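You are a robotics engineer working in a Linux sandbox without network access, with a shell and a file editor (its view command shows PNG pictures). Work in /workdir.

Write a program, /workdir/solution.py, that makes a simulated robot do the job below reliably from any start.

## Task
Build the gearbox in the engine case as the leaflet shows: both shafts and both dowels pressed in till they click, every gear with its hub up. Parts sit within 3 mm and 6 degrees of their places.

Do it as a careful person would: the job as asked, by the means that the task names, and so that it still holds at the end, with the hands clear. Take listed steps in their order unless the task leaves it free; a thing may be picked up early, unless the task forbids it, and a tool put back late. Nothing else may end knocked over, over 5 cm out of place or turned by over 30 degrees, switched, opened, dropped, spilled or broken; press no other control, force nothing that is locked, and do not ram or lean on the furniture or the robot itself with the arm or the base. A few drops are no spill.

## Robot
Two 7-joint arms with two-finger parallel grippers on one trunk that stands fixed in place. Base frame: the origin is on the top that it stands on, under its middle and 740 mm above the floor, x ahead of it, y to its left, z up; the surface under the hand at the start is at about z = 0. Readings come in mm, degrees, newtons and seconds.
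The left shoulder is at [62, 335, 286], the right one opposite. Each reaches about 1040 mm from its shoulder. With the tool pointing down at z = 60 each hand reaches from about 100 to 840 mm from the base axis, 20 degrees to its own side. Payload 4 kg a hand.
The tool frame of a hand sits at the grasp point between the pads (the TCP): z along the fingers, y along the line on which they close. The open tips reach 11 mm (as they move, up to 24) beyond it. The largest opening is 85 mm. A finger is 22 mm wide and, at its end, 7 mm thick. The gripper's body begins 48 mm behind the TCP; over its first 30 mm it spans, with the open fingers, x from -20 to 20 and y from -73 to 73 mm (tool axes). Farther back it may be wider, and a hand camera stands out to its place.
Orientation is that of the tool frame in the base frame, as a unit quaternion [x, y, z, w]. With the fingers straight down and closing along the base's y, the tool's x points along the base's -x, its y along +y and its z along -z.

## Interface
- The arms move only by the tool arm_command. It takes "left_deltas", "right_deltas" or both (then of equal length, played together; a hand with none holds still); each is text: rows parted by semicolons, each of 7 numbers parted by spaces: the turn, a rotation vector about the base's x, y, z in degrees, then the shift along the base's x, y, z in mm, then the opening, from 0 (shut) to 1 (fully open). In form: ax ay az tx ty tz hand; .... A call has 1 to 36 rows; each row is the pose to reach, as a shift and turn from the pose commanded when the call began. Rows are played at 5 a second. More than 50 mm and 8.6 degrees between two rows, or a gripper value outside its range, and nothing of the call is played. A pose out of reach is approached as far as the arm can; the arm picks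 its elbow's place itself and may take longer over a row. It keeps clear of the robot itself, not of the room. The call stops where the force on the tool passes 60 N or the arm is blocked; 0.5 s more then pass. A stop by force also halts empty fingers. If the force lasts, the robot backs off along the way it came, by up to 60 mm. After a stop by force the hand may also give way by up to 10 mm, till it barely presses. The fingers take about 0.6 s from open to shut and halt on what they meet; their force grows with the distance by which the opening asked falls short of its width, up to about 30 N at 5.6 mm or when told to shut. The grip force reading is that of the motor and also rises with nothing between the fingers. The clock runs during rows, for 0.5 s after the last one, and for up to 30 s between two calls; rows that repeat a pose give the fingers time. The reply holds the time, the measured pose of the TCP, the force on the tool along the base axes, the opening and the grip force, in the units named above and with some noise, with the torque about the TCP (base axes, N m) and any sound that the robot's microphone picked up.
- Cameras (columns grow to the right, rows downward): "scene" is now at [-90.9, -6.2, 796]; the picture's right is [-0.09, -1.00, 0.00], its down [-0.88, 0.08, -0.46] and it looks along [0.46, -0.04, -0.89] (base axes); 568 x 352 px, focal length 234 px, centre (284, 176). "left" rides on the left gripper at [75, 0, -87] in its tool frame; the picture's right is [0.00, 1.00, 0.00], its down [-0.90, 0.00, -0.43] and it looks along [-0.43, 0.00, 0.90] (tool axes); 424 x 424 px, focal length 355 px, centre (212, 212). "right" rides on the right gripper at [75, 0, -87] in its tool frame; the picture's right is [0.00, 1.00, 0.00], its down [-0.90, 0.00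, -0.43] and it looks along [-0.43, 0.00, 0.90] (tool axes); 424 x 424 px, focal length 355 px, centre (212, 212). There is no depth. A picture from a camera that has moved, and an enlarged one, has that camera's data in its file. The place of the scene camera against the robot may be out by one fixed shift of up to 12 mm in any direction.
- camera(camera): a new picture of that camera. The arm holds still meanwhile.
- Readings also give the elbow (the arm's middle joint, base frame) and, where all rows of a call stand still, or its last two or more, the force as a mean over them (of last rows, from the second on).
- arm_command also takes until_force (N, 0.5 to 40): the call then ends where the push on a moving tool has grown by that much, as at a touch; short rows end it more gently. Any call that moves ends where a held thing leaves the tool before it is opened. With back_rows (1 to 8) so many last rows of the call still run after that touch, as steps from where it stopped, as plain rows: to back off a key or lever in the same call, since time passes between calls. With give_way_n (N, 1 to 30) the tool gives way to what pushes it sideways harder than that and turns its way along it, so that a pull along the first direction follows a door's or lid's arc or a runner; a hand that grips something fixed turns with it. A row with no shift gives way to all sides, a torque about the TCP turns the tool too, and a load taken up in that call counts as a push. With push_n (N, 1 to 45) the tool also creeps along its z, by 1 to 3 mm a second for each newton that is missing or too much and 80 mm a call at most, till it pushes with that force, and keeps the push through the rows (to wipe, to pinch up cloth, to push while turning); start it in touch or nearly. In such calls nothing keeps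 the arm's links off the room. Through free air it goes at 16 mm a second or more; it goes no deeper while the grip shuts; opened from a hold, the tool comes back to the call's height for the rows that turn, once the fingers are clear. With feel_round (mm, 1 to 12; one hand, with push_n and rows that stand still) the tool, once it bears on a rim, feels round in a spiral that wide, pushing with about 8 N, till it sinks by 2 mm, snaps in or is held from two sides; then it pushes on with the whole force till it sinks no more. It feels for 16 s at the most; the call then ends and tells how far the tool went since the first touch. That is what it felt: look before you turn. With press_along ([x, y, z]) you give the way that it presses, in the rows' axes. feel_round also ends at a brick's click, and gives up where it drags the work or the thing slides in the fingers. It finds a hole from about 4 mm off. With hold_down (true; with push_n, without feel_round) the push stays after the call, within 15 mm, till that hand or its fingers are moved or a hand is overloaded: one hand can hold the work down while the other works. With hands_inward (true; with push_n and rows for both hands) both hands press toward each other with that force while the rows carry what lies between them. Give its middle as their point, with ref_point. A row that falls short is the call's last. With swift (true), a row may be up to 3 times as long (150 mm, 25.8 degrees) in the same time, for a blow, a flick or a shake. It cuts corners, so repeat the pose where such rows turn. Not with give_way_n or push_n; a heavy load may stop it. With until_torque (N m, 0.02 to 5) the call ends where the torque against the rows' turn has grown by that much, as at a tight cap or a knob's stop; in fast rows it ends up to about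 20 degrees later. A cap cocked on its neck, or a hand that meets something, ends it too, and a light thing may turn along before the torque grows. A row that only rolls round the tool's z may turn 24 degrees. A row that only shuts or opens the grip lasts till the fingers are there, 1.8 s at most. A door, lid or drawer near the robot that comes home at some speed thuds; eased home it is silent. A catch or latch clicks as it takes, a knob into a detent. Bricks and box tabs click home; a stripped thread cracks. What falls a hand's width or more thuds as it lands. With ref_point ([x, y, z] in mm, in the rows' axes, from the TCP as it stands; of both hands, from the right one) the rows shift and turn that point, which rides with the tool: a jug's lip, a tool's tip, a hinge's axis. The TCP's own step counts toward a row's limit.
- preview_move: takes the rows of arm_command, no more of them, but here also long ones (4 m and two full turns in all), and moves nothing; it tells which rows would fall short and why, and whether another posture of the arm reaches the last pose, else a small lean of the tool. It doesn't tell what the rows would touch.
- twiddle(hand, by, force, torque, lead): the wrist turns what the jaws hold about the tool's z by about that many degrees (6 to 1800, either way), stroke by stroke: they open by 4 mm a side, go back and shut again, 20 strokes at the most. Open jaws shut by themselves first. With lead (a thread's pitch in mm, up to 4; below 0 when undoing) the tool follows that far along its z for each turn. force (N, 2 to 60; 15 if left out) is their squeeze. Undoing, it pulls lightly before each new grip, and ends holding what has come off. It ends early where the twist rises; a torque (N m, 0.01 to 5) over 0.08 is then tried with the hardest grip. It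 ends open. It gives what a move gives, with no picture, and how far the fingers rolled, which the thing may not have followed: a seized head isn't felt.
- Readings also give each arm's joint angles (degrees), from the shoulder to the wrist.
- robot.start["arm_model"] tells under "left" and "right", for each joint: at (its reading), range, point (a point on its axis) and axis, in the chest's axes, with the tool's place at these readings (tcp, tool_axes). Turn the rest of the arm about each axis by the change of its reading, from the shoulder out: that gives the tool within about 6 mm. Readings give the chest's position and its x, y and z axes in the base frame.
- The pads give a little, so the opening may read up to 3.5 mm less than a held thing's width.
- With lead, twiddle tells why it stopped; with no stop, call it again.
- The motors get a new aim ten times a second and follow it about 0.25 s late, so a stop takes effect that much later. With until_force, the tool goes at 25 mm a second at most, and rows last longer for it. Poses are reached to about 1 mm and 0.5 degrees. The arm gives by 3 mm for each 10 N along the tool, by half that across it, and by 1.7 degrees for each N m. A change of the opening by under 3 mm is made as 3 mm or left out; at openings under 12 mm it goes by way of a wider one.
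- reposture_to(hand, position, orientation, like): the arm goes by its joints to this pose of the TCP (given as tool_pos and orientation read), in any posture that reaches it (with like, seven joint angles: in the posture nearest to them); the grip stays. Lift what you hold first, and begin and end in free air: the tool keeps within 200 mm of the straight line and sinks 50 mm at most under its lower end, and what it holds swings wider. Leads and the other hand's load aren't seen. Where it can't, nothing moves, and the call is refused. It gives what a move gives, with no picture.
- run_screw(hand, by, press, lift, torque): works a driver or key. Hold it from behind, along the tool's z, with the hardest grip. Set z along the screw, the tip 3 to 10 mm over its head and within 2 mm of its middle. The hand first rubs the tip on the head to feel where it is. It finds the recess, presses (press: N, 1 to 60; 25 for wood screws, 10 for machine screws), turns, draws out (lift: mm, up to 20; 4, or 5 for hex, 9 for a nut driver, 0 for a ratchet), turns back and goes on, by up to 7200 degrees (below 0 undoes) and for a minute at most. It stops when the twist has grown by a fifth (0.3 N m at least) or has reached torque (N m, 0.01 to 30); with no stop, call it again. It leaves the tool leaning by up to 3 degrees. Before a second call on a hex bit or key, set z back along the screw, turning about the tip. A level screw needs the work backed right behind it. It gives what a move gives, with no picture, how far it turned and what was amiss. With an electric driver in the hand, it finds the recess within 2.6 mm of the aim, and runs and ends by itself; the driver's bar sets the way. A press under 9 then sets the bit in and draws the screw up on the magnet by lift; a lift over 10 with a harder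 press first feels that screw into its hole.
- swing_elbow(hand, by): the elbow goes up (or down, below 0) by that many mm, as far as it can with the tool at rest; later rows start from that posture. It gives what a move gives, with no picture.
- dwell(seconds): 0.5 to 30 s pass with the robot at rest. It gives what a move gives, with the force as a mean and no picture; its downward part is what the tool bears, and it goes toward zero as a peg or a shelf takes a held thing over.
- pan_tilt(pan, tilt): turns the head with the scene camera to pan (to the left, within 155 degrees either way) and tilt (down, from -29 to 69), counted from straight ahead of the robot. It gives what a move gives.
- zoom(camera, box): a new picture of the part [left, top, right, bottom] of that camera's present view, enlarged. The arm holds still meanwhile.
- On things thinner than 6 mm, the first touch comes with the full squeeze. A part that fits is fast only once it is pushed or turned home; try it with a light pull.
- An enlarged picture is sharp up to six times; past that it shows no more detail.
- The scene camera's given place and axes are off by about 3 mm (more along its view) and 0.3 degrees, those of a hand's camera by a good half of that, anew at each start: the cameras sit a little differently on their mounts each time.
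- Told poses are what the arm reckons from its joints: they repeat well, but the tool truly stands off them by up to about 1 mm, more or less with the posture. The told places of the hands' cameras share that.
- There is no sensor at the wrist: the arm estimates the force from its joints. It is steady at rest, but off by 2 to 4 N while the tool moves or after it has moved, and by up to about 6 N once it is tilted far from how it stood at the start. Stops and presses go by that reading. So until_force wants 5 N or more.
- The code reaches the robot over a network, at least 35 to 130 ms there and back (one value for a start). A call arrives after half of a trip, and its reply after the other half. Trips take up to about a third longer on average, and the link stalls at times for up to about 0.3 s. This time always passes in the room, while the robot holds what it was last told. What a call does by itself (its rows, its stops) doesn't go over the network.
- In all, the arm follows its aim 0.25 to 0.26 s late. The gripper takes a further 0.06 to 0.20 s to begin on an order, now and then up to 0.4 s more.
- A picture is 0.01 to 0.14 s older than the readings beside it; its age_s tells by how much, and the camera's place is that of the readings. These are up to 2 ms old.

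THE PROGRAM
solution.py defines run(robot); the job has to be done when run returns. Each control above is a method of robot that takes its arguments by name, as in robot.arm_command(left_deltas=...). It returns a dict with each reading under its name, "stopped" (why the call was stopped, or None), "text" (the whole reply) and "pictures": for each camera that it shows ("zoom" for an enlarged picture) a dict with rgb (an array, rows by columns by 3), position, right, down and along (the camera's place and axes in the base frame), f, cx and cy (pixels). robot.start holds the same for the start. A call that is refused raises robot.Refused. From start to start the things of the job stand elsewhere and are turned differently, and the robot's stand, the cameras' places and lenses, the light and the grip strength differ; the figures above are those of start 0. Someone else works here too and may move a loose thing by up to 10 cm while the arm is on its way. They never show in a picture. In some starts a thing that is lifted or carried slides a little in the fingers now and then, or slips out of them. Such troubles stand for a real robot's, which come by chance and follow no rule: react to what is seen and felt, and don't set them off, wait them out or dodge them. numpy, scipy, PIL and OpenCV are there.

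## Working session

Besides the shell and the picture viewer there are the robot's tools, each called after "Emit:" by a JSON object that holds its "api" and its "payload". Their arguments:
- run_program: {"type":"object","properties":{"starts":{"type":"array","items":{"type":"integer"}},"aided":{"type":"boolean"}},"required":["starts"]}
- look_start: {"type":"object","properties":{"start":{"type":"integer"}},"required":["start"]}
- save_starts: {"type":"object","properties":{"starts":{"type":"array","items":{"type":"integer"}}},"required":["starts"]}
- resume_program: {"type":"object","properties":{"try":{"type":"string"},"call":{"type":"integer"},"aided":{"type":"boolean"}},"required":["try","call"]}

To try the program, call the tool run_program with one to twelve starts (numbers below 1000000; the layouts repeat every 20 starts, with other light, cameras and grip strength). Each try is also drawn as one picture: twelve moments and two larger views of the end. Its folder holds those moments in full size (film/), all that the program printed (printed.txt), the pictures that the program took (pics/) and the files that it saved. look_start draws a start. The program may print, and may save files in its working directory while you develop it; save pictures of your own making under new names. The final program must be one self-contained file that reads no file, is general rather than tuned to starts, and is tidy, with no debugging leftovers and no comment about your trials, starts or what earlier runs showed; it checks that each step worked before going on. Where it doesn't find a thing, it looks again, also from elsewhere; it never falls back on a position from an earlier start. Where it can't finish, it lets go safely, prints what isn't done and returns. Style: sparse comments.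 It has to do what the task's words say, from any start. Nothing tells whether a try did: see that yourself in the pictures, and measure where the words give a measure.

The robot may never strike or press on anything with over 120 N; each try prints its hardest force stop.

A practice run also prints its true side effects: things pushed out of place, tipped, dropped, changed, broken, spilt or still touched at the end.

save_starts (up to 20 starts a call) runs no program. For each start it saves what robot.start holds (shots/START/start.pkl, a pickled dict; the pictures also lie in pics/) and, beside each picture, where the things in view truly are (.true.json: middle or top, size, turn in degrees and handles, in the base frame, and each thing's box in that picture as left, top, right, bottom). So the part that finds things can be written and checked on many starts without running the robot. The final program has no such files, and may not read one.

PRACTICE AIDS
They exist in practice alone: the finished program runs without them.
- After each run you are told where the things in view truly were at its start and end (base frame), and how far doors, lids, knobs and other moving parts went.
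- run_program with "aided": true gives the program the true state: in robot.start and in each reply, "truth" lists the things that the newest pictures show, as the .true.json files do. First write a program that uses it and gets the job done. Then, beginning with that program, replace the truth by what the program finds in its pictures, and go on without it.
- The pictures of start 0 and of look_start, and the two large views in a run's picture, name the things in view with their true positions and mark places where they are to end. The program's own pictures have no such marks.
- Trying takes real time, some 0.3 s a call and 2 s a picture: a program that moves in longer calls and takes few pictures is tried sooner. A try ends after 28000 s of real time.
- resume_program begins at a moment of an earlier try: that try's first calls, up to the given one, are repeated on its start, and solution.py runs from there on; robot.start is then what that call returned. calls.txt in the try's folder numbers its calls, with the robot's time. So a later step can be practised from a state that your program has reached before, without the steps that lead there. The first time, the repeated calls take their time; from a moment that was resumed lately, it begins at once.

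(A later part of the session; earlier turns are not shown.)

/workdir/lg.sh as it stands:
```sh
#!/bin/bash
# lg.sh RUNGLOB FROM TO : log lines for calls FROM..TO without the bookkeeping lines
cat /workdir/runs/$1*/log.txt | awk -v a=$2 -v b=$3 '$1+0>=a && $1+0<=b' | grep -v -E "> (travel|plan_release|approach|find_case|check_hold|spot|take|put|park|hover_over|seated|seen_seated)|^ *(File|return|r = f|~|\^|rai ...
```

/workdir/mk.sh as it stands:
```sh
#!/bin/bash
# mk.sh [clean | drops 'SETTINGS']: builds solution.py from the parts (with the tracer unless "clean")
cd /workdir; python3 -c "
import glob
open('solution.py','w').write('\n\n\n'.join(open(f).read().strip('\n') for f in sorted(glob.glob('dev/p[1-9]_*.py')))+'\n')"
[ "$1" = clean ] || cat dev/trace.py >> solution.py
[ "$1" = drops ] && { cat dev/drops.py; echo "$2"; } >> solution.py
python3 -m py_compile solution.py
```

```bash
cd /workdir; ./lg.sh 039_start144 250 278 190; cat slips.sh an.sh
```

```text
250 415.2 . arm r [ 328.6 -109.4 173.3] az-60 t29.6 F [-1.3 2. -1.2] w 36.0 
251 415.2 ~ polish 0.91 [ 325.5 -103.1 105.1] moved [ 0.4 -0.3 -0.6] tilt 1.4
251 415.2 = True TRUE [325.0, -103.0, 105.0] t0 err [0.1 0.2 0.7] None
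251 415.2 > advance first dowel
252 419.2 . rep r [459.8 24.6 176.3] az-68 t18.0 F [-1.7 -0.2 1.1] w 36.0 
253 422.2 . rep r [499.4 191.5 175.2] az270 t0.3 F [-0.1 0.6 -0.9] w 36.0 
254 423.1 . arm r [499.2 191.1 175. ] az270 t0.3 F [ 0.8 -0.3 -1.1] w 32.8 
254 423.1 > examine first dowel
255 423.1 ~ find 0.82 [500.8 177.9 2.5] moved [ 1.4 1.9 -2.9] tilt 86.7
255 423.1 ~ refine 0.81 [500.8 177.1 5. ] moved [-0. -0.2 0. ] tilt 90.0
255 423.1 = True TRUE [501.0, 177.0, 5.0] t90 err [-0.2 0.1 0. ] t90
256 427.9 . rep r [499.3 152.2 90.3] az267 t34.9 F [0.4 0.6 1.4] w 32.8 
257 428.9 . arm r [499.2 151.7 71.6] az267 t34.9 F [-0.6 -1.4 0.8] w 14.0 
257 428.9 = grasp 23.1 right [500. 163.5 29.2] w 10 open 14
258 430.1 . arm r [499.6 151.9 45.5] az267 t34.9 F [-1. -0.7 0.1] w 14.0 
259 430.1 ~ polish 0.83 [500.8 176.2 5. ] moved [ 0. -0.9 -0. ] tilt 90.0
260 431.8 . arm r {'uf': 8} [499.8 162.6 29.6] az267 t34.9 F [-2. -0.8 1.3] w 14.0 
261 433.0 . arm r [501.3 162.7 32.3] az267 t35.1 F [-1. -0.3 5. ] w 0.0 
261 433.0 TROUBLE the first dowel is not between the fingers
261 433.0 > recover first dowel
262 434.6 . arm r [501.2 162.3 32.4] az267 t35.1 F [-1.1 0.9 -0.1] w 10.1 
262 434.6 > survey 
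263 436.0 . arm r [499.5 162.4 89.9] az267 t35.1 F [-0.9 0.1 -0.2] w 10.1 
264 439.9 . rep r [ 495.5 -299.9 242.1] az-52 t23.3 F [ 1.6 2.4 -0.6] w 10.1 
265 443.7 . rep r [ 149.5 -474.9 280.2] az-20 t0.2 F [-0.2 1.2 -1.8] w 10.1 
266 444.7 . arm r [ 149.8 -475. 280.2] az-20 t0.2 F [-0.2 1.1 -1.9] w 10.1 
273 445.8 first dowel (array([496.7, 180.6, 5.1]), 91)
273 445.8 second dowel (array([308.7, 116.9, 17.6]), 93)
273 445.8 case [325.6 -62. 14. ] scene [ 0.7 6. -5.5] lens [array([ 77.4, -1. , -90.2]), array([ 75.7, 1. , -86. ])]
273 445.8 > advance first dowel
274 456.5 . rep r [ 260. -319.7 199.6] az0 t0.4 F [-1.9 -0.2 -0.1] w 10.1 
275 460.5 . rep r [ 486.4 -120. 197.2] az89 t0.2 F [-0.7 0.4 -0.2] w 10.1 
276 464.6 . rep r [496.5 180.6 68. ] az177 t0.3 F [ 1. -0.3 -0.6] w 10.1 
277 466.1 . arm r [496.6 180.5 68.3] az177 t0.3 F [ 1. 0.3 -0.6] w 56.9 
277 466.1 > examine first dowel
278 466.1 ~ find 0.94 [497.9 181.4 5.5] moved [1.2 0.8 0.4] tilt 89.7
278 466.1 ~ refine 0.94 [498.1 181.4 5. ] moved [-0. -0. 0.] tilt 90.0
278 466.1 = True TRUE [498.0, 182.0, 5.0] t90 err [ 0.1 -0.6 0. ] t90
#!/bin/bash
# slips.sh RUNGLOB : where parts slipped and landed
python3 - "$1" <<'P'
import glob,re,sys
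for f in sorted(glob.glob('/workdir/runs/%s*/log.txt'%sys.argv[1])):
    L=open(f).read().split('\n')
    for i,l in enumerate(L):
        m=re.search(r'TROUBLE the (.*) slipped',l)
        if not m: continue
        prev=[x for x in L[:i] if ' . ' in x and ' F [' in x]
        g=lambda x: re.sub(r'\s+',' ',re.search(r'\. (\w+ \w).*?(\[.*?\] az\S+ t\S+)',x).expand(r'\1 \2'))
        land=next((re.sub(r'\s+',' ',x.split(m[1])[1]) for x in L[i+1:] if re.match(r'\s*\d+\s+\S+\s+'+m[1]+r' (\(|None)',x)),'')
        true=next((re.search(r'TRUE (.*?) err',x)[1] for x in L[i+1:] if 'TRUE' in x),'')
        print(f.split('/')[-2],l.split()[0],m[1],'|',g(prev[-1]),'thud' in prev[-1],'|',land.replace('array',''),true)
P
#!/bin/bash
# an.sh RUN : large forces, stops and case positions in a log
cat /workdir/runs/$1*/log.txt | python3 -c "
import sys,re
last=None
for l in sys.stdin:
    m=re.search(r'F \[\s*(\S+)\s+(\S+)\s+(\S+?)\s*\]',l); big=m and max(abs(float(v)) for v in m.groups())>9 and 'snap' not in l
    c=re.search(r'~ refine \S+ \[\s*(\S+)\s+(\S+)\s+(\S+?)\s*\] moved \[\s*(\S+)\s+(\S+)',l); mv=c and max(abs(float(c[4])),abs(float(c[5])))>3
    if big or mv or 'TROUBLE' in l or 'stopped' in l and 'FORCE' not in l or 'REFUSED' in l or 'thud' in l or 'feel_round' in l or '> press_home' in l or '> search' in l: print(re.sub(' +',' ',l.rstrip())[:${2:-150}])
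"
```

```bash
cd /workdir; for r in $(ls runs | cut -c1-3 | sort -u | tail -22); do if ! grep -q DROPPED runs/${r}_*/log.txt 2>/dev/null; then ./slips.sh $r; fi; done | cut -c1-200 > /tmp/slips.txt; wc -l /tmp/slips.txt; cut -d'|' -f1 /tmp/slips.txt | cut -d' ' -f3- | sort | uniq -c; tail -32 /tmp/slips.txt; cat /tmp/shaft.txt
```

```text
56 /tmp/slips.txt
      1 black main shaft 
      2 bronze bush 
     11 first dowel 
      7 large black gear 
      7 large silver gear 
      8 largest silver gear 
      2 middle black gear 
      7 second dowel 
      1 silver countershaft 
      1 small black gear 
      5 small silver gear 
      4 smallest silver gear 
023_start42 159 large silver gear | arm l [312.6 399.3 146.9] az0 t9.8 False |  (([309.6, 398.1, 20.2]), 0) [312.0, 399.0, 20.0] t0
023_start44 254 first dowel | rep l [317.8 138.4 141.2] az51 t40.0 True |  (([297.2, 112.4, 17.7]), 94) [297.0, 113.0, 17.0] t90
023_start45 93 large silver gear | rep l [333.8 11.2 171.4] az-85 t0.1 True |  (([350.1, 17.8, 39.6]), 52) [350.0, 20.0, 39.0] t51
023_start45 200 smallest silver gear | arm r [152.8 213.7 71.5] az-13 t16.0 False |  (([159.4, 213.4, 15.6]), 26) [159.0, 214.0, 15.0] t26
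023_start45 223 smallest silver gear | arm r [153.7 214.5 150.5] az180 t5.0 False |  (([159.2, 212.4, 15.7]), 26) [159.0, 212.0, 16.0] t27
026_start65 221 bronze bush | arm l [ 243.5 -377.7 66.2] az75 t20.0 False |  (([ 248.6, -378.9, 6. ]), 2) [250.0, -378.0, 6.0] t0
026_start67 54 silver countershaft | rep r [ 316.2 -189.7 150.8] az70 t0.5 False |  None [345.0, -228.0, 67.0] t0
026_start69 130 small silver gear | arm r [448.8 66.6 163.5] az0 t0.1 False |  (([448.1, 84.3, 20.1]), 0) [450.0, 84.0, 20.0] t0
032_start100 192 large black gear | rep l [ 279.2 -185.6 168.6] az59 t15.4 True |  (([ 272.7, -203.4, 20.3]), 1) [275.0, -201.0, 20.0] t0
032_start106 183 largest silver gear | arm r [278.6 304.2 77.1] az-45 t10.3 True |  (([275.7, 310. , 20.5]), 1) [278.0, 307.0, 20.0] t0
032_start107 236 first dowel | rep r [ 375.8 -122.8 83.2] az-8 t39.6 False |  (([ 385.9, -153.6, 17.7]), 94) [387.0, -152.0, 17.0] t90
034_start111 33 black main shaft | arm r [ 390.3 -229.6 124.3] az75 t0.1 False |  (([ 389.8, -228.8, 71. ]), 0) [390.0, -230.0, 71.0] t0
034_start113 71 largest silver gear | arm r [230.2 222.2 72. ] az90 t0.0 False |  (([229.5, 222.7, 20.6]), 1) [230.0, 222.0, 20.0] t0
034_start116 155 middle black gear | rep l [ 311.6 -161.8 164.8] az237 t0.4 True |  (([ 302. , -175.2, 20.5]), 2) [303.0, -175.0, 20.0] t0
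035_start120 242 first dowel | arm r [368.3 167.8 72.2] az30 t54.8 False |  (([393.1, 218.5, 17.1]), 90) [393.0, 218.0, 17.0] t90
035_start123 73 largest silver gear | rep r [248.5 -15.2 174.7] az146 t0.5 False |  (([247.1, -29.7, 35.7]), 17) [245.0, -29.0, 40.0] t15
035_start123 291 first dowel | rep l [ 175.3 -154.4 93.8] az205 t8.3 False |  (([ 163.1, -125.2, 6.3]), 97) [163.0, -124.0, 5.0] t90
035_start123 421 second dowel | rep r [363.7 5.7 124.1] az143 t0.3 False |  (([383.9, 21.2, 17. ]), 90) [383.0, 21.0, 17.0] t90
035_start123 457 second dowel | rep r [346.6 186.8 143.7] az-14 t33.1 True |  (([349. , 189.7, 17.1]), 90) [349.0, 189.0, 17.0] t90
035_start124 194 large black gear | arm l [ 194.3 -108.2 68.8] az179 t16.7 False |  (([ 200.1, -107.5, 14. ]), 17) [200.0, -107.0, 14.0] t17
035_start124 219 large black gear | arm l [235.5 -93.8 177.5] az228 t7.7 True |  (([ 209.2, -109.5, 15.5]), 22) [208.0, -109.0, 16.0] t23
035_start124 263 bronze bush | rep r [ 265.1 -385.5 88.1] az-2 t24.4 False |  (([ 247.6, -398.8, 11.8]), 40) [247.0, -399.0, 12.0] t39
038_start131 94 large silver gear | rep r [398.8 122.9 184.7] az45 t0.3 True |  (([402.1, 128.9, 20.3]), 1) [403.0, 130.0, 20.0] t0
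038_start133 203 large black gear | arm l [ 173.3 -119.3 163.2] az210 t0.3 False |  (([ 173.2, -118. , 8.1]), 0) [173.0, -117.0, 8.0] t0
038_start133 327 second dowel | rep r [404.1 143.4 142.3] az-7 t0.2 True |  (([398.1, 153.6, 23.3]), 3) [398.0, 155.0, 23.0] t180
038_start134 265 first dowel | rep r [344.4 154.9 72.1] az104 t26.3 False |  (([353.8, 155.8, 18. ]), 84) [356.0, 156.0, 17.0] t90
038_start135 98 large silver gear | rep l [408.6 333.5 167.7] az50 t9.5 True |  (([405.5, 335.7, 20.4]), 1) [406.0, 335.0, 20.0] t0
038_start140 115 small black gear | arm r [ 443. -184.6 180.7] az90 t0.4 True |  (([ 442.6, -185.7, 20.2]), 1) [443.0, -185.0, 20.0] t0
038_start140 263 first dowel | arm r [ 418.9 -130.3 81. ] az267 t34.9 False |  (([ 431.1, -118. , 17.2]), 89) [432.0, -118.0, 17.0] t90
039_start144 305 first dowel | rep r [373.1 164.1 63.2] az-25 t29.0 False |  (([392.8, 182.1, 17.2]), 89) [395.0, 183.0, 17.0] t90
039_start147 193 large black gear | rep l [ 207.7 -121.3 171.4] az223 t9.9 True |  (([ 145.8, -143.7, 8.5]), 1) [144.0, -143.0, 8.0] t180
039_start150 303 second dowel | rep r [459.3 0.2 115.4] az9 t23.1 True |  (([435.6, -28.1, 17.2]), 89) [437.0, -27.0, 17.0] t90
SEED=0; IN_CASE=.25; FLIP=0; DROP_CHANCE=dict(Gear=0, Tube=0, Dowel=0, Shaft=1)
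def _b(self):
    for a in self.arms: self.persist(a.wake)
    self.persist(self.survey)
    for part in self.bench.parts[:2]:
        for a in self.arms: a.clicked = False
        self.persist(lambda: self.advance(part), part, 20)
Job.build = _b
```

```bash
cd /workdir; cat dev/p6_plan.py
```

```text
# ---------------------------------------------------------------- room to move

MARGINS, LAST_RESORT = (1, 4, 12), 3
Route = namedtuple('Route', 'start postures')


class Space:
    """The heights of all that one arm has to keep clear of, on a grid of 1 mm."""
    corner, size = np.array([-100, -800]), np.array([950, 1600])

    def __init__(self, bench, arm, without=()):
        self.bench, self.arm = bench, arm
        board, case = bench.board, bench.case
        solids = [board.at(solid) for solid in (BOARD_BLOCK, MAT_BLOCK, RACK_BLOCK)] + bench.bodies(without)
        solids += map(case.at, [np.c_[CASE_WALL, np.full(len(CASE_WALL), CASE_FLOOR)], *CASE_POSTS, *CASE_RIBS])
        solids += [case.at(cylinder(7.3, FLANGE, centre=lug)) for lug in LUGS]
        solids += [case.at(np.vstack([cylinder(3.4, FLANGE, centre=end) for end in ends]))
                   for ends in zip(CASE_WALL, CASE_WALL[1:])]
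        solids += [bench.leaflet.at(block((-212, 212), (z * LEAFLET_SLOPE - 2, 195), (0, z + 3)))
                   for z in range(0, LEAFLET_TOP, 3)]
        for side in (-1, 1):
            # Past the ends of the board, where the parts give out, there may be rags and a wall.
            edge = max([400] + [side * board.local(part.pose.p)[0] for part in bench.parts if part.pose]) + 45
            solids += [board.at(block((edge + z / 1.5, 900), (z / 2 - 85, 600), (0, z)) * [side, 1, 1])
                       for z in range(0, 151, 10)]
            solids += [board.at(block((690, 900), (-500, 600), (0, 2000 if side > 0 else 220)) * [side, 1, 1])]
        heights = self.drawn(solids)
        self.heights = {LAST_RESORT: cv2.dilate(heights, np.ones((2 * LAST_RESORT + 1,) * 2))}
        for margin in MARGINS:
            # The robot's own parts are drawn amply, and less so for the ways than for the places they lead to.
            own = [cylinder(66 - margin, 350, centre=arm.shoulder[:2]), cylinder(80 - margin, 900),
                   cylinder(66 - margin, 900, centre=arm.shoulder[:2] * [1, -1]),
                   cylinder(97 - margin, 900, centre=arm.rest.at(15 * X)[:2] * [1, -1])]
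            self.heights[margin] = np.maximum(cv2.dilate(heights, np.ones((2 * margin + 1,) * 2)), self.drawn(own))

    def drawn(self, solids):
        heights = np.zeros(self.size[::-1], np.float32)
        for solid in sorted(solids, key=lambda points: points[:, 2].max()):
            cells = (solid[:, :2] - self.corner).round().astype(np.int32)
            cv2.fillConvexPoly(heights, cv2.convexHull(cells), float(solid[:, 2].max()))
        return heights

    def under(self, points, margin):
        i, j = np.clip((points[:, :2] - self.corner).round().astype(int), 0, self.size - 1).T
        return self.heights[margin][j, i]

    def gap(self, pose, opening, margin, load=np.zeros((0, 3))):
        """How far the hand could sink before it comes within the margin of something."""
        pads, rest = hand_points(round(opening))
        near, far = pose.at(np.vstack([pads, load])), pose.at(rest)
        return min((near[:, 2] - self.under(near, margin)).min(), (far[:, 2] - self.under(far, margin)).min() - margin)

    def squeeze(self, pose, opening):
        """A cost that grows as the room round the hand gets tight."""
        return sum(cost for margin, cost in ((4, 4.0), (12, 1.5)) if self.gap(pose, opening, margin) < -2.5)

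    def under_shelf(self, q, room=50):
        tool, elbow = self.arm.forward(q)
        forearm = np.linspace(tool.p - HAND * tool.axis, elbow, 8)
        edge = np.array([self.bench.board.p[0] + 90, 625])
        return np.hypot(*(edge - forearm[:, ::2]).clip(0).T).min() > room

    def posture(self, pose, like=None):
        q = self.arm.posture(pose, like)
        return q if q is not None and self.under_shelf(q) else None

    def reaches(self, *poses):
        return all(self.posture(pose) is not None for pose in poses)

    def roomy(self, pose, margin):
        return self.gap(pose, max(self.arm.width, self.arm.opening), margin, self.arm.sagged()) > margin

    def straight(self, goal):
        """Whether a short straight move to the goal will do."""
        postures = [self.posture(pose, self.arm.joints) for pose in self.arm.line(goal, 5)]
        return (all(q is not None and np.abs(q - self.arm.joints).max() < 35 for q in postures)
                and all(self.roomy(pose, 4) for pose in self.arm.line(goal, 5)))

    def passable(self, a, b, margin):
        return all(self.under_shelf(q, 44) and self.roomy(self.arm.forward(q)[0], margin)
                   for q in np.linspace(a, b, int(np.abs(b - a).max() / 2) + 2))

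    def route(self, goal):
        """A pose above the hand and postures from there to above the goal, all with room to spare."""
        arm = self.arm
        outer, inner = (Pose(arm.mirror @ point, tool_axes(azimuth * arm.sign))
                        for point, azimuth in (([260, 320, 200], 0), ([270, 130, 200], -40)))
        for margin, vias in product((12, 4, LAST_RESORT), ([], [outer], [inner], [outer, inner], [inner, outer])):
            for floor in range(60, 281, 10):
                poses = [stop.shifted(Z * max(floor - stop.p[2], 0)) for stop in (arm.aim, *vias, goal)]
                postures = [arm.joints if near(poses[0], arm.aim, 1, 1) else self.posture(poses[0], arm.joints)]
                postures += map(self.posture, poses[1:])
                if all(q is not None for q in postures) and all(
                        self.passable(a, b, margin) for a, b in zip(postures, postures[1:])):
                    return Route(poses[0], postures)
        return None

    def flat_spots(self, count=4):
        """Bare places on the board or the table, handy for the arm, to set a part down."""
        spots = []
        for x in range(-400, 401, 20):
            for y in range(-200, 201, 20):
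                point = self.bench.board.at([x, y, 0])
                point[2] = self.bench.ground(point)
                tops = self.under(point + np.vstack([cylinder(r, 0) for r in range(0, 101, 20)]), 12).reshape(6, -1)
                room = np.argmax(np.r_[(np.abs(tops - point[2]) > 2.5).any(1), True])
                q = self.arm.posture(Pose(point + 25 * Z, tool_axes(bearing(point - self.arm.shoulder))))
                if room > 2 and q is not None:
                    cost = strain(q) - 2 * room + np.linalg.norm(point - self.bench.case.p) / 60 + 3 * (point[2] == 0)
                    spots.append((cost, len(spots), point))
        kept = []
        for _, _, point in sorted(spots):
            if all(np.linalg.norm(point - other) > 50 for other in kept):
                kept.append(point)
        return kept[:count]


# ---------------------------------------------------------------- choosing how to hold and to set down

# A part is taken to be fitted, to be stood upright for a better grip, or to be laid where there is more room.
PURPOSES = 'fit', 'stand', 'lay'
Grasp = namedtuple('Grasp', 'cost arm pose width opening')
Release = namedtuple('Release', 'cost pose opening q')


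def strain(q):
    """A cost for postures near the limits of the elbow, the wrist and its roll."""
    return np.maximum([q[3] - 134, 45 - q[3], abs(q[5]) - 95, abs(q[6]) - 140], 0) @ [.4, .15, .2, .1]


def pad_pose(frame, spin, pitch, corner, low, width):
    """Tool pose with the pads' lowest corner at a given height over the frame's origin and so far to the side."""
    R = tool_axes(spin, pitch)
    across, along = 11 * np.cos(np.radians(pitch)), 11 * np.sin(np.radians(abs(pitch)))
    tips = np.copysign(1, pitch) * (corner + across) * heading(spin) + (low + along) * Z
    return frame @ Pose(tips - tip_depth(width) * R[:, 2], R)


def axial_grips(shape, foot, axis, sizes, by_hub):
    """Grips from the upper end of a part that stands, with the hand leaning by one of the sizes."""
    frame = Pose(foot, np.eye(3) if axis[2] > .9975 else swing(Z, axis) @ turn(Z, bearing(axis)))
    for size, side, spin in product(sizes, (1, -1), range(0, 360, 15)):
        corner = -11 * max(1 - size / 35, .3)
        if size or side > 0:
            yield pad_pose(frame, spin, side * size, corner, shape.grip_level, shape.width), shape.width, .12 * size
            if by_hub and size <= 20:
                tool = pad_pose(frame, spin, side * size, corner, shape.face + 1, shape.hub_width)
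                yield tool, shape.hub_width, 5 + .25 * size


def slanted_grips(shape, foot, axis):
    """Grips on a lying part with which the hand can set it upright."""
    frame = Pose(foot, swing(Z, axis) @ turn(Z, bearing(axis)))
    for size, side, roll in product((35, 45, 55), (1, -1), (0, -12, 12)):
        corner = min(shape.width / 2 - .9 - 22 * np.cos(np.radians(size)), -3)
        low = 1.5 if shape.two_way else shape.grip_level
        pose = pad_pose(frame, 90 - 90 * side + roll, side * size, corner, low, shape.width)
        yield pose, shape.width, .1 * abs(size - 45)


def pinches(shape, pose):
    """Grips from above on a lying part, across it or on its ends, to get it out of a tight place."""
    farthest = -8 if isinstance(shape, Shaft) else 4
    ways = [(level, 0, width, max(.9 - width / 2, -6), abs(level - shape.height / 2) / 8, farthest)
            for level, width in shape.waists()]
    for askew in range(-32, 33, 8) if shape is DOWEL else [0] * (shape.height < OPENING):
        span = shape.height * np.cos(np.radians(askew)) + shape.width * np.sin(np.radians(abs(askew)))
        lows = (max(.9 - shape.width / 2, -6), 3), (-1, 5), (min(shape.width / 3, 8) - .8, 9)
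        ways += [(shape.height / 2, 90 + askew, span, low, cost + .25 * abs(askew), -2) for low, cost in lows]
    for way, back, pitch, roll in product(ways, (0, 180), (0, -15, 15, -30, 30), (0, -12, 12)):
        level, spin, span, low, cost, last = way
        frame = Pose(pose.at(Z * level), turn(Z, bearing(pose.axis)) @ turn(heading(spin), roll))
        for corner, side in product(range(-11, last + 1, 3), (1,) if pitch else (1, -1)):
            tool = pad_pose(frame, spin + back, pitch or side * .01, corner, low, span)
            yield tool, span, cost + .1 * abs(pitch) + .3 * abs(corner + 11 - abs(pitch) / 4)


def grips(shape, pose, purpose):
    """Tool poses that close on the part, each with the width and a cost."""
    ends = [(pose.p, pose.axis), (pose.at(Z * shape.height), -pose.axis)][:1 + shape.two_way]
    if purpose == 'lay':
        if abs(pose.axis[2]) <= .5:
            yield from pinches(shape, pose)
        elif isinstance(shape, Gear) and pose.axis[2] < 0:
            for size, extra in ((45, 0), (35, 2), (55, 0), (0, 25), (15, 25)):
                yield from ((tool, width, cost + extra) for tool, width, cost
                            in axial_grips(shape, pose.at(Z * shape.face), -pose.axis, [size], by_hub=False))
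        return
    for foot, axis in ends:
        if axis[2] > .5:
            leans = range(0, 11 if shape is DOWEL else 61, 10)
            yield from axial_grips(shape, foot, axis, leans, by_hub=isinstance(shape, Gear))
        elif axis[2] > -.5 and (purpose == 'stand' or shape is not DOWEL):
            yield from slanted_grips(shape, foot, axis)


def squared(shape, hold):
    """How a part comes to lie between the pads: they centre it and turn it into their plane."""
    axis = unit(hold.axis * ([1, 0, 1] if abs(hold.axis[1]) < .7 else Y))
    return Pose(shape.middle(hold) * [1, 0, 1] - axis * shape.height / 2, swing(hold.axis, axis) @ hold.R)


def footing(shape, hold, purpose):
    """The point on which a held part is to stand and its upward direction, in the tool frame."""
    if purpose == 'lay' and abs(hold.axis[2]) < .9:
        up = unit(hold.axis * hold.axis[2] - Z)
        return shape.middle(hold) - shape.radius * up, up
    if hold.axis[2] > 0 and (shape.two_way or purpose == 'lay'):
        return hold.at(Z * shape.height), -hold.axis
    return hold.p, hold.axis


def poses_over(point, foot, up):
    level = swing(up, Z)
    level = turn(Z, 90 - bearing(level[:, 1])) @ level
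    return [Pose(point - R @ foot, R) for R in (turn(Z, a) @ level for a in range(0, 360, 15))]


def handy(space, shape, pose):
    """Whether the arm could take a part that lies so with a grip that sets it upright."""
    return any(space.reaches(tool, tool.shifted(80 * Z)) and space.gap(tool, width + 7, 4) > -3
               for tool, width, cost in grips(shape, pose, 'stand') if not cost)


def destinations(space, part, purpose):
    return [space.bench.case.at(part.seat.p)] if purpose == 'fit' else space.flat_spots()


def releases(space, part, hold, width, purpose, places):
    """The ways in which the arm can bring a held part to one of the places and let go of it."""
    foot, up = footing(part.shape, hold, purpose)
    slides = purpose == 'fit' and not part.pressed_in
    rise = part.entry - part.seat.p[2] if purpose == 'fit' else 0
    spare = rise - 20 if slides else rise - 6 if rise else 5 if purpose == 'lay' else 2
    found = []
    for rank, point in enumerate(places):
        for pose in poses_over(point, foot, up):
            if angle(pose.axis, -Z) > 68 or not space.reaches(pose.shifted(Z * (rise + 20))):
                continue
            for opening in (width + 12, width + 6):
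                short = max(.4 - min(space.gap(pose, w, 1) for w in (width, opening)), 0)
                short = short + 2 if short and slides else short
                low = pose.shifted(Z * short)
                q = space.posture(low)
                if short <= spare + .8 and q is not None:
                    awkward = purpose == 'lay' and not handy(space, part.shape, pose @ hold)
                    cost = (strain(q) + space.squeeze(low, opening) + short * (.04 if slides else 1) + rank
                            + (opening < width + 12) + 15 * awkward)
                    found.append(Release(cost, low, opening, q))
                    break
    return found


def detour(arm, pose, q, kept):
    """A cost for the way to a pose, and for giving up the axes that were chosen before."""
    changed = kept is not None and Rotation.from_matrix(pose.R @ kept.T).magnitude() > np.radians(9)
    return np.abs(q - arm.joints).max() / 90 + 5 * changed


def room_for(space, pose, width):
    """The widest opening with which the fingers get to a pose, and how far they have to stay above it."""
    shut = space.gap(pose, width, 1)
    for opening in (width + 14, width + 7, width + 4) if shut > -1.5 else ():
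        gap = min(shut, space.gap(pose, opening, 1), space.gap(pose.shifted(-20 * pose.axis), opening, 1))
        if gap > -1.5:
            return opening, max(.5 - gap, 0)
    return None, None


def best_grasp(bench, arms, part, active, kept=None, tried=()):
    """The best way to take a part: straight to its seat if it can be, else to set it down more handily."""
    shape, spaces = part.shape, [Space(bench, arm, [part]) for arm in arms]
    for purpose in PURPOSES:
        found = []
        for space in spaces:
            arm, options, places = space.arm, {}, destinations(space, part, purpose)
            for pose, width, cost in grips(shape, part.pose, purpose):
                opening, short = room_for(space, pose, width)
                q = space.posture(pose) if opening else None
                if q is None or not space.reaches(pose.shifted(60 * Z - 20 * pose.axis)):
                    continue
                pose = pose.shifted(Z * short)
                hold = squared(shape, pose.inverse() @ part.pose)
                key = np.round(np.r_[footing(shape, hold, purpose)[1] * 8, width]).astype(int).tobytes()
                if key not in options:
                    options[key] = releases(space, part, hold, width, purpose, places)
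                if options[key]:
                    cost += min(release.cost + np.abs(release.q - q).max() / 100 for release in options[key])
                    cost += (strain(q) + space.squeeze(pose, opening) + 40 / (opening - width)
                             + 1.5 * short + 6 * abs(pose.R[2, 1]) + angle(pose.axis, -Z) / 40
                             + detour(arm, pose, q, kept) + 1.5 * (arm is not active)
                             + 2 * sum(near(pose, other, 6, 20) for other in tried))
                    found.append(Grasp(cost, arm, pose, width, opening))
        if found:
            return min(found, key=lambda grasp: grasp.cost)
    return None
```

```bash
cd /workdir; sed -i '/a.clicked/d' /tmp/shaft.txt; sed -i 's/IN_CASE=.25/IN_CASE=.35/' /tmp/shaft.txt; ./mk.sh drops "$(cat /tmp/shaft.txt)"; tail -8 solution.py
```

```text
Job.put = _dropping
SEED=0; IN_CASE=.35; FLIP=0; DROP_CHANCE=dict(Gear=0, Tube=0, Dowel=0, Shaft=1)
def _b(self):
    for a in self.arms: self.persist(a.wake)
    self.persist(self.survey)
    for part in self.bench.parts[:2]:
        self.persist(lambda: self.advance(part), part, 20)
Job.build = _b
```

Emit:
{"api": "run_program", "payload": {"starts": [79,81,153,154,155,156,157,158], "aided": true}}

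```text
start 79: the program ran to its end; ended at 240 s after 120 calls; force stops 0; side effects: none; picture: runs/040_start79/film.png
truly, at the start (base frame, mm): largest silver gear middle [208.0, 175.0, 20.0], turned -15.0 degrees; small black gear middle [446.0, -137.0, 8.0], turned 51.0 degrees; large silver gear middle [253.0, 274.0, 20.0], turned 116.0 degrees; middle black gear middle [191.0, -313.0, 20.0], turned -18.0 degrees; small silver gear middle [354.0, 164.0, 20.0], turned 73.0 degrees; large black gear middle [134.0, -133.0, 8.0], turned 170.0 degrees; smallest silver gear middle [142.0, 252.0, 8.0], turned 105.0 degrees; bronze bush middle [418.0, -365.0, 18.0], turned 115.0 degrees; black main shaft middle [390.0, -230.0, 71.0], turned -90.0 degrees; silver countershaft middle [390.0, -290.0, 71.0], turned -90.0 degrees; hollow dowel middle [407.0, -164.0, 17.0], turned 49.0 degrees; hollow dowel middle [444.0, 122.0, 5.0], turned -107.0 degrees; left engine case middle [271.0, -40.0, 27.0], turned -90.0 degrees; gearbox leaflet middle [575.0, -40.0, 133.0], turned -90.0 degrees; gearbox parts board middle [300.0, -40.0, 15.0], turned -90.0 degrees
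truly, at the end (base frame, mm): largest silver gear middle [208.0, 175.0, 20.0], turned -15.0 degrees; small black gear middle [446.0, -137.0, 8.0], turned 51.0 degrees; large silver gear middle [253.0, 274.0, 20.0], turned 116.0 degrees; middle black gear middle [191.0, -313.0, 20.0], turned -18.0 degrees; small silver gear middle [354.0, 164.0, 20.0], turned 73.0 degrees; large black gear middle [134.0, -133.0, 8.0], turned 170.0 degrees; smallest silver gear middle [142.0, 252.0, 8.0], turned 105.0 degrees; bronze bush middle [418.0, -365.0, 18.0], turned 115.0 degrees; black main shaft middle [-53.0, -109.0, 9.0], turned 124.0 degrees; silver countershaft middle [390.0, -290.0, 71.0], turned -90.0 degrees; hollow dowel middle [444.0, 122.0, 5.0], turned -107.0 degrees; orange shop t-shirt middle [357.0, 533.0, 44.0], its own corners (two of the hem, then the upper outer ends) [[349.0, 627.0, 3.0], [376.0, 523.0, 2.0], [229.0, 614.0, 12.0], [417.0, 602.0, 1.0]], the middle of its top edge [326.0, 423.0, 5.0], 12% lying open; gearbox parts board middle [300.0, -40.0, 15.0], turned -90.0 degrees; left engine case middle [271.0, -40.0, 27.0], turned -90.0 degrees; gearbox leaflet middle [575.0, -40.0, 133.0], turned -90.0 degrees
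<run_path>.Abort: too many troubles
fitted 0, 120 calls, sim 240 s, real 247 s ['39:drop black main sha', '39:dropped', '120:black main shaft cannot be found']

start 81: the program ran to its end; ended at 423 s after 195 calls; force stops 0; side effects: none; picture: runs/040_start81/film.png
truly, at the start (base frame, mm): largest silver gear middle [223.0, 175.0, 20.0], turned -74.0 degrees; small black gear middle [384.0, -223.0, 20.0], turned -66.0 degrees; large silver gear middle [427.0, 305.0, 20.0], turned 36.0 degrees; middle black gear middle [185.0, -326.0, 8.0], turned -21.0 degrees; small silver gear middle [475.0, 84.0, 20.0], turned -78.0 degrees; large black gear middle [180.0, -84.0, 8.0], turned 13.0 degrees; smallest silver gear middle [269.0, 288.0, 20.0], turned -101.0 degrees; black main shaft middle [440.0, -230.0, 71.0], turned -90.0 degrees; silver countershaft middle [440.0, -290.0, 71.0], turned -90.0 degrees; hollow dowel middle [461.0, -137.0, 17.0], turned 101.0 degrees; hollow dowel middle [424.0, -31.0, 18.0], turned -73.0 degrees; left engine case middle [321.0, -40.0, 27.0], turned -90.0 degrees; gearbox parts board middle [350.0, -40.0, 15.0], turned -90.0 degrees; gearbox leaflet middle [618.0, -31.0, 133.0], turned -90.0 degrees
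truly, at the end (base frame, mm): largest silver gear middle [223.0, 175.0, 20.0], turned -73.0 degrees; small black gear middle [384.0, -223.0, 20.0], turned -66.0 degrees; large silver gear middle [427.0, 305.0, 20.0], turned 36.0 degrees; middle black gear middle [185.0, -326.0, 8.0], turned -21.0 degrees; small silver gear middle [475.0, 84.0, 20.0], turned -78.0 degrees; large black gear middle [180.0, -84.0, 8.0], turned 13.0 degrees; smallest silver gear middle [269.0, 288.0, 20.0], turned -101.0 degrees; bronze bush middle [245.0, -422.0, 6.0], turned -161.0 degrees; black main shaft middle [325.0, -62.0, 75.0], turned 119.0 degrees; silver countershaft middle [325.0, -103.0, 75.0], turned 139.0 degrees; hollow dowel middle [461.0, -137.0, 17.0], turned 101.0 degrees; hollow dowel middle [424.0, -31.0, 18.0], turned -73.0 degrees; orange shop t-shirt middle [408.0, 533.0, 44.0], its own corners (two of the hem, then the upper outer ends) [[400.0, 627.0, 3.0], [426.0, 523.0, 2.0], [279.0, 614.0, 12.0], [467.0, 602.0, 1.0]], the middle of its top edge [376.0, 423.0, 5.0], 12% lying open
Not fitted: largest silver gear, large silver gear, small black gear, small silver gear, middle black gear, smallest silver gear, large black gear, bronze bush, first dowel, second dowel
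fitted 2, 195 calls, sim 423 s, real 445 s ['40:drop black main sha', '40:dropped', '94:drop silver counter', '94:dropped', '126:silver countershaft slipped out']

start 153: the program ran to its end; ended at 523 s after 251 calls; force stops 0; side effects: none; picture: runs/040_start153/film.png
truly, at the start (base frame, mm): largest silver gear middle [230.0, 222.0, 20.0], turned 82.0 degrees; small black gear middle [473.0, -137.0, 20.0], turned -142.0 degrees; large silver gear middle [432.0, 219.0, 20.0], turned 101.0 degrees; middle black gear middle [211.0, -322.0, 16.0], turned -54.0 degrees; small silver gear middle [434.0, 62.0, 21.0], turned 167.0 degrees; large black gear middle [174.0, -119.0, 8.0], turned 80.0 degrees; smallest silver gear middle [237.0, 294.0, 20.0], turned 159.0 degrees; black main shaft middle [440.0, -230.0, 71.0], turned -90.0 degrees; silver countershaft middle [440.0, -290.0, 71.0], turned -90.0 degrees; hollow dowel middle [404.0, 117.0, 17.0], turned 135.0 degrees; hollow dowel middle [468.0, 119.0, 17.0], turned 177.0 degrees; gearbox leaflet middle [628.0, -20.0, 133.0], turned -89.0 degrees; gearbox parts board middle [350.0, -40.0, 15.0], turned -90.0 degrees; left engine case middle [321.0, -40.0, 27.0], turned -90.0 degrees
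truly, at the end (base frame, mm): largest silver gear middle [230.0, 222.0, 20.0], turned 82.0 degrees; small black gear middle [473.0, -137.0, 20.0], turned -142.0 degrees; large silver gear middle [432.0, 219.0, 20.0], turned 101.0 degrees; middle black gear middle [211.0, -322.0, 16.0], turned -54.0 degrees; small silver gear middle [434.0, 62.0, 21.0], turned 167.0 degrees; large black gear middle [174.0, -119.0, 8.0], turned 80.0 degrees; smallest silver gear middle [237.0, 294.0, 20.0], turned 159.0 degrees; bronze bush middle [297.0, -424.0, 6.0], turned 25.0 degrees; black main shaft middle [325.0, -62.0, 75.0], turned -124.0 degrees; silver countershaft middle [325.0, -103.0, 75.0], turned 130.0 degrees; hollow dowel middle [404.0, 117.0, 17.0], turned 135.0 degrees; hollow dowel middle [468.0, 119.0, 17.0], turned 177.0 degrees; orange shop t-shirt middle [407.0, 533.0, 44.0], its own corners (two of the hem, then the upper outer ends) [[399.0, 627.0, 3.0], [426.0, 523.0, 2.0], [279.0, 614.0, 12.0], [467.0, 602.0, 1.0]], the middle of its top edge [376.0, 423.0, 5.0], 12% lying open
Not fitted: largest silver gear, large silver gear, small black gear, small silver gear, middle black gear, smallest silver gear, large black gear, bronze bush, first dowel, second dowel
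fitted 2, 251 calls, sim 523 s, real 513 s ['37:drop black main sha', '37:dropped', '65:black main shaft is not between fingers', '90:black main shaft is not between fingers', '163:drop silver counter', '163:dropped']

start 154: the program ran to its end; ended at 302 s after 149 calls; force stops 0; side effects: none; picture: runs/040_start154/film.png
truly, at the start (base frame, mm): largest silver gear middle [198.0, 143.0, 15.0], turned -63.0 degrees; small black gear middle [479.0, -144.0, 20.0], turned -23.0 degrees; large silver gear middle [308.0, 282.0, 20.0], turned 83.0 degrees; middle black gear middle [176.0, -304.0, 8.0], turned -49.0 degrees; small silver gear middle [456.0, 118.0, 20.0], turned 33.0 degrees; large black gear middle [238.0, -202.0, 20.0], turned -124.0 degrees; smallest silver gear middle [203.0, 254.0, 14.0], turned 128.0 degrees; bronze bush middle [301.0, -431.0, 6.0], turned 45.0 degrees; black main shaft middle [440.0, -230.0, 71.0], turned -90.0 degrees; silver countershaft middle [440.0, -290.0, 71.0], turned -90.0 degrees; hollow dowel middle [498.0, -191.0, 5.0], turned 151.0 degrees; hollow dowel middle [439.0, 49.0, 17.0], turned 139.0 degrees; left engine case middle [321.0, -40.0, 27.0], turned -90.0 degrees; gearbox parts board middle [350.0, -40.0, 15.0], turned -90.0 degrees; gearbox leaflet middle [630.0, -18.0, 133.0], turned -91.0 degrees
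truly, at the end (base frame, mm): largest silver gear middle [198.0, 143.0, 15.0], turned -63.0 degrees; small black gear middle [479.0, -144.0, 20.0], turned -23.0 degrees; large silver gear middle [308.0, 282.0, 20.0], turned 83.0 degrees; middle black gear middle [176.0, -304.0, 8.0], turned -49.0 degrees; small silver gear middle [456.0, 119.0, 20.0], turned 33.0 degrees; large black gear middle [238.0, -202.0, 20.0], turned -124.0 degrees; smallest silver gear middle [203.0, 254.0, 14.0], turned 128.0 degrees; bronze bush middle [301.0, -431.0, 6.0], turned 45.0 degrees; black main shaft middle [325.0, -62.0, 75.0], turned -157.0 degrees; silver countershaft middle [325.0, -103.0, 75.0], turned -131.0 degrees; hollow dowel middle [498.0, -191.0, 5.0], turned 151.0 degrees; hollow dowel middle [439.0, 49.0, 17.0], turned 139.0 degrees; orange shop t-shirt middle [407.0, 533.0, 44.0], its own corners (two of the hem, then the upper outer ends) [[399.0, 627.0, 3.0], [426.0, 523.0, 2.0], [279.0, 614.0, 12.0], [467.0, 602.0, 1.0]], the middle of its top edge [376.0, 423.0, 5.0], 12% lying open
Not fitted: largest silver gear, large silver gear, small black gear, small silver gear, middle black gear, smallest silver gear, large black gear, bronze bush, first dowel, second dowel
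fitted 2, 149 calls, sim 302 s, real 325 s ['38:drop black main sha', '38:dropped', '93:drop silver counter', '93:dropped']

start 155: the program ran to its end; ended at 347 s after 165 calls; force stops 0; side effects: none; picture: runs/040_start155/film.png
truly, at the start (base frame, mm): largest silver gear middle [246.0, 279.0, 20.0], turned -178.0 degrees; small black gear middle [472.0, -74.0, 20.0], turned -35.0 degrees; large silver gear middle [371.0, 417.0, 18.0], turned 98.0 degrees; middle black gear middle [256.0, -263.0, 20.0], turned -176.0 degrees; small silver gear middle [487.0, 148.0, 17.0], turned 16.0 degrees; large black gear middle [205.0, -13.0, 15.0], turned 164.0 degrees; smallest silver gear middle [204.0, 186.0, 14.0], turned 57.0 degrees; bronze bush middle [394.0, -201.0, 18.0], turned -164.0 degrees; black main shaft middle [440.0, -130.0, 71.0], turned -90.0 degrees; silver countershaft middle [440.0, -190.0, 71.0], turned -90.0 degrees; hollow dowel middle [489.0, 16.0, 5.0], turned -162.0 degrees; hollow dowel middle [341.0, 201.0, 18.0], turned -1.0 degrees; left engine case middle [321.0, 60.0, 27.0], turned -90.0 degrees; gearbox parts board middle [350.0, 60.0, 15.0], turned -90.0 degrees; gearbox leaflet middle [625.0, 60.0, 133.0], turned -90.0 degrees
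truly, at the end (base frame, mm): largest silver gear middle [246.0, 279.0, 20.0], turned -178.0 degrees; small black gear middle [472.0, -74.0, 20.0], turned -35.0 degrees; large silver gear middle [371.0, 418.0, 18.0], turned 98.0 degrees; middle black gear middle [256.0, -263.0, 20.0], turned -176.0 degrees; small silver gear middle [487.0, 148.0, 17.0], turned 16.0 degrees; large black gear middle [205.0, -13.0, 15.0], turned 164.0 degrees; smallest silver gear middle [204.0, 186.0, 14.0], turned 57.0 degrees; bronze bush middle [394.0, -201.0, 18.0], turned -164.0 degrees; black main shaft middle [325.0, 38.0, 75.0], turned 61.0 degrees; silver countershaft middle [325.0, -3.0, 75.0], turned -33.0 degrees; hollow dowel middle [489.0, 16.0, 5.0], turned -162.0 degrees; hollow dowel middle [341.0, 201.0, 18.0], turned -1.0 degrees; orange shop t-shirt middle [407.0, 633.0, 44.0], its own corners (two of the hem, then the upper outer ends) [[399.0, 727.0, 3.0], [426.0, 623.0, 2.0], [279.0, 714.0, 12.0], [467.0, 702.0, 1.0]], the middle of its top edge [375.0, 523.0, 5.0], 12% lying open
Not fitted: largest silver gear, large silver gear, small black gear, small silver gear, middle black gear, smallest silver gear, large black gear, bronze bush, first dowel, second dowel
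fitted 2, 165 calls, sim 347 s, real 394 s ['43:drop black main sha', '43:dropped', '120:drop silver counter', '120:dropped']

start 156: the program ran to its end; ended at 362 s after 168 calls; force stops 0; side effects: none; picture: runs/040_start156/film.png
truly, at the start (base frame, mm): largest silver gear middle [213.0, 366.0, 18.0], turned -88.0 degrees; small black gear middle [454.0, -16.0, 20.0], turned 44.0 degrees; large silver gear middle [422.0, 424.0, 16.0], turned 99.0 degrees; middle black gear middle [244.0, -270.0, 20.0], turned 43.0 degrees; small silver gear middle [444.0, 275.0, 20.0], turned 70.0 degrees; large black gear middle [190.0, 36.0, 8.0], turned -127.0 degrees; smallest silver gear middle [188.0, 186.0, 8.0], turned -170.0 degrees; bronze bush middle [401.0, -267.0, 18.0], turned -117.0 degrees; black main shaft middle [440.0, -130.0, 71.0], turned -90.0 degrees; silver countershaft middle [440.0, -190.0, 71.0], turned -90.0 degrees; hollow dowel middle [431.0, 169.0, 17.0], turned 168.0 degrees; hollow dowel middle [477.0, -167.0, 17.0], turned -112.0 degrees; left engine case middle [321.0, 60.0, 27.0], turned -90.0 degrees; gearbox leaflet middle [615.0, 55.0, 133.0], turned -90.0 degrees; gearbox parts board middle [350.0, 60.0, 15.0], turned -90.0 degrees; orange shop t-shirt middle [407.0, 633.0, 44.0], its own corners (two of the hem, then the upper outer ends) [[399.0, 727.0, 3.0], [426.0, 623.0, 2.0], [279.0, 714.0, 12.0], [467.0, 702.0, 1.0]], the middle of its top edge [375.0, 523.0, 5.0], 12% lying open
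truly, at the end (base frame, mm): largest silver gear middle [213.0, 366.0, 18.0], turned -88.0 degrees; small black gear middle [454.0, -16.0, 20.0], turned 44.0 degrees; large silver gear middle [422.0, 424.0, 16.0], turned 99.0 degrees; middle black gear middle [244.0, -270.0, 20.0], turned 43.0 degrees; small silver gear middle [444.0, 275.0, 20.0], turned 70.0 degrees; large black gear middle [190.0, 36.0, 8.0], turned -127.0 degrees; smallest silver gear middle [188.0, 186.0, 8.0], turned -170.0 degrees; bronze bush middle [406.0, -276.0, 18.0], turned -113.0 degrees; black main shaft middle [325.0, 38.0, 75.0], turned 69.0 degrees; silver countershaft middle [325.0, -3.0, 75.0], turned 79.0 degrees; hollow dowel middle [431.0, 169.0, 17.0], turned 168.0 degrees; orange shop t-shirt middle [407.0, 633.0, 44.0], its own corners (two of the hem, then the upper outer ends) [[399.0, 727.0, 3.0], [426.0, 623.0, 2.0], [279.0, 714.0, 12.0], [467.0, 702.0, 1.0]], the middle of its top edge [375.0, 523.0, 5.0], 12% lying open
Not fitted: largest silver gear, large silver gear, small black gear, small silver gear, middle black gear, smallest silver gear, large black gear, bronze bush, first dowel, second dowel
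fitted 2, 168 calls, sim 362 s, real 366 s ['39:drop black main sha', '39:dropped', '104:drop silver counter', '104:dropped']

start 157: the program ran to its end; ended at 336 s after 156 calls; force stops 0; side effects: none; picture: runs/040_start157/film.png
truly, at the start (base frame, mm): largest silver gear middle [196.0, 332.0, 15.0], turned -67.0 degrees; small black gear middle [387.0, -125.0, 20.0], turned -11.0 degrees; large silver gear middle [449.0, 409.0, 20.0], turned 75.0 degrees; middle black gear middle [245.0, -266.0, 20.0], turned -80.0 degrees; small silver gear middle [447.0, 172.0, 20.0], turned -84.0 degrees; large black gear middle [202.0, -105.0, 14.0], turned 71.0 degrees; smallest silver gear middle [242.0, 217.0, 20.0], turned 98.0 degrees; bronze bush middle [360.0, -254.0, 18.0], turned 88.0 degrees; black main shaft middle [440.0, -130.0, 71.0], turned -90.0 degrees; silver countershaft middle [440.0, -190.0, 71.0], turned -90.0 degrees; hollow dowel middle [392.0, -166.0, 17.0], turned -10.0 degrees; hollow dowel middle [468.0, -52.0, 17.0], turned 104.0 degrees; gearbox leaflet middle [609.0, 140.0, 133.0], turned -92.0 degrees; left engine case middle [321.0, 60.0, 27.0], turned -90.0 degrees; gearbox parts board middle [350.0, 60.0, 15.0], turned -90.0 degrees
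truly, at the end (base frame, mm): largest silver gear middle [196.0, 332.0, 15.0], turned -67.0 degrees; small black gear middle [387.0, -125.0, 20.0], turned -11.0 degrees; large silver gear middle [449.0, 409.0, 20.0], turned 75.0 degrees; middle black gear middle [245.0, -266.0, 20.0], turned -80.0 degrees; small silver gear middle [447.0, 172.0, 20.0], turned -84.0 degrees; large black gear middle [202.0, -105.0, 14.0], turned 71.0 degrees; smallest silver gear middle [242.0, 217.0, 20.0], turned 98.0 degrees; bronze bush middle [360.0, -254.0, 18.0], turned 88.0 degrees; black main shaft middle [325.0, 38.0, 75.0], turned -131.0 degrees; silver countershaft middle [325.0, -3.0, 75.0], turned -158.0 degrees; orange shop t-shirt middle [408.0, 633.0, 44.0], its own corners (two of the hem, then the upper outer ends) [[400.0, 727.0, 3.0], [426.0, 623.0, 2.0], [279.0, 714.0, 12.0], [467.0, 702.0, 1.0]], the middle of its top edge [376.0, 523.0, 5.0], 12% lying open
Not fitted: largest silver gear, large silver gear, small black gear, small silver gear, middle black gear, smallest silver gear, large black gear, bronze bush, first dowel, second dowel
fitted 2, 156 calls, sim 336 s, real 383 s ['40:drop black main sha', '40:dropped', '112:drop silver counter', '112:dropped']

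start 158: the program ran to its end; ended at 290 s after 144 calls; force stops 0; side effects: none; picture: runs/040_start158/film.png
truly, at the start (base frame, mm): largest silver gear middle [133.0, 94.0, 8.0], turned 89.0 degrees; small black gear middle [336.0, -205.0, 20.0], turned -117.0 degrees; large silver gear middle [294.0, 284.0, 20.0], turned 123.0 degrees; middle black gear middle [213.0, -361.0, 20.0], turned -105.0 degrees; small silver gear middle [389.0, 42.0, 20.0], turned -95.0 degrees; large black gear middle [146.0, -215.0, 8.0], turned -166.0 degrees; smallest silver gear middle [226.0, 195.0, 20.0], turned -138.0 degrees; bronze bush middle [354.0, -417.0, 6.0], turned 80.0 degrees; black main shaft middle [390.0, -230.0, 71.0], turned -90.0 degrees; silver countershaft middle [390.0, -290.0, 71.0], turned -90.0 degrees; hollow dowel middle [438.0, 58.0, 5.0], turned -164.0 degrees; hollow dowel middle [454.0, 161.0, 5.0], turned 63.0 degrees; left engine case middle [271.0, -40.0, 27.0], turned -90.0 degrees; gearbox leaflet middle [575.0, -40.0, 133.0], turned -90.0 degrees; gearbox parts board middle [300.0, -40.0, 15.0], turned -90.0 degrees
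truly, at the end (base frame, mm): largest silver gear middle [133.0, 94.0, 8.0], turned 89.0 degrees; small black gear middle [336.0, -205.0, 20.0], turned -117.0 degrees; large silver gear middle [294.0, 284.0, 20.0], turned 123.0 degrees; middle black gear middle [213.0, -361.0, 20.0], turned -105.0 degrees; small silver gear middle [389.0, 42.0, 20.0], turned -95.0 degrees; large black gear middle [146.0, -215.0, 8.0], turned -166.0 degrees; smallest silver gear middle [226.0, 195.0, 20.0], turned -138.0 degrees; black main shaft middle [275.0, -62.0, 75.0], turned -160.0 degrees; silver countershaft middle [275.0, -103.0, 75.0], turned -150.0 degrees; hollow dowel middle [438.0, 58.0, 5.0], turned -164.0 degrees; hollow dowel middle [454.0, 161.0, 5.0], turned 63.0 degrees; orange shop t-shirt middle [357.0, 533.0, 44.0], its own corners (two of the hem, then the upper outer ends) [[349.0, 627.0, 3.0], [376.0, 523.0, 2.0], [229.0, 614.0, 12.0], [417.0, 602.0, 1.0]], the middle of its top edge [326.0, 423.0, 5.0], 12% lying open
Not fitted: largest silver gear, large silver gear, small black gear, small silver gear, middle black gear, smallest silver gear, large black gear, bronze bush, first dowel, second dowel
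fitted 2, 144 calls, sim 290 s, real 320 s ['38:drop black main sha', '38:dropped', '90:drop silver counter', '90:dropped']
```

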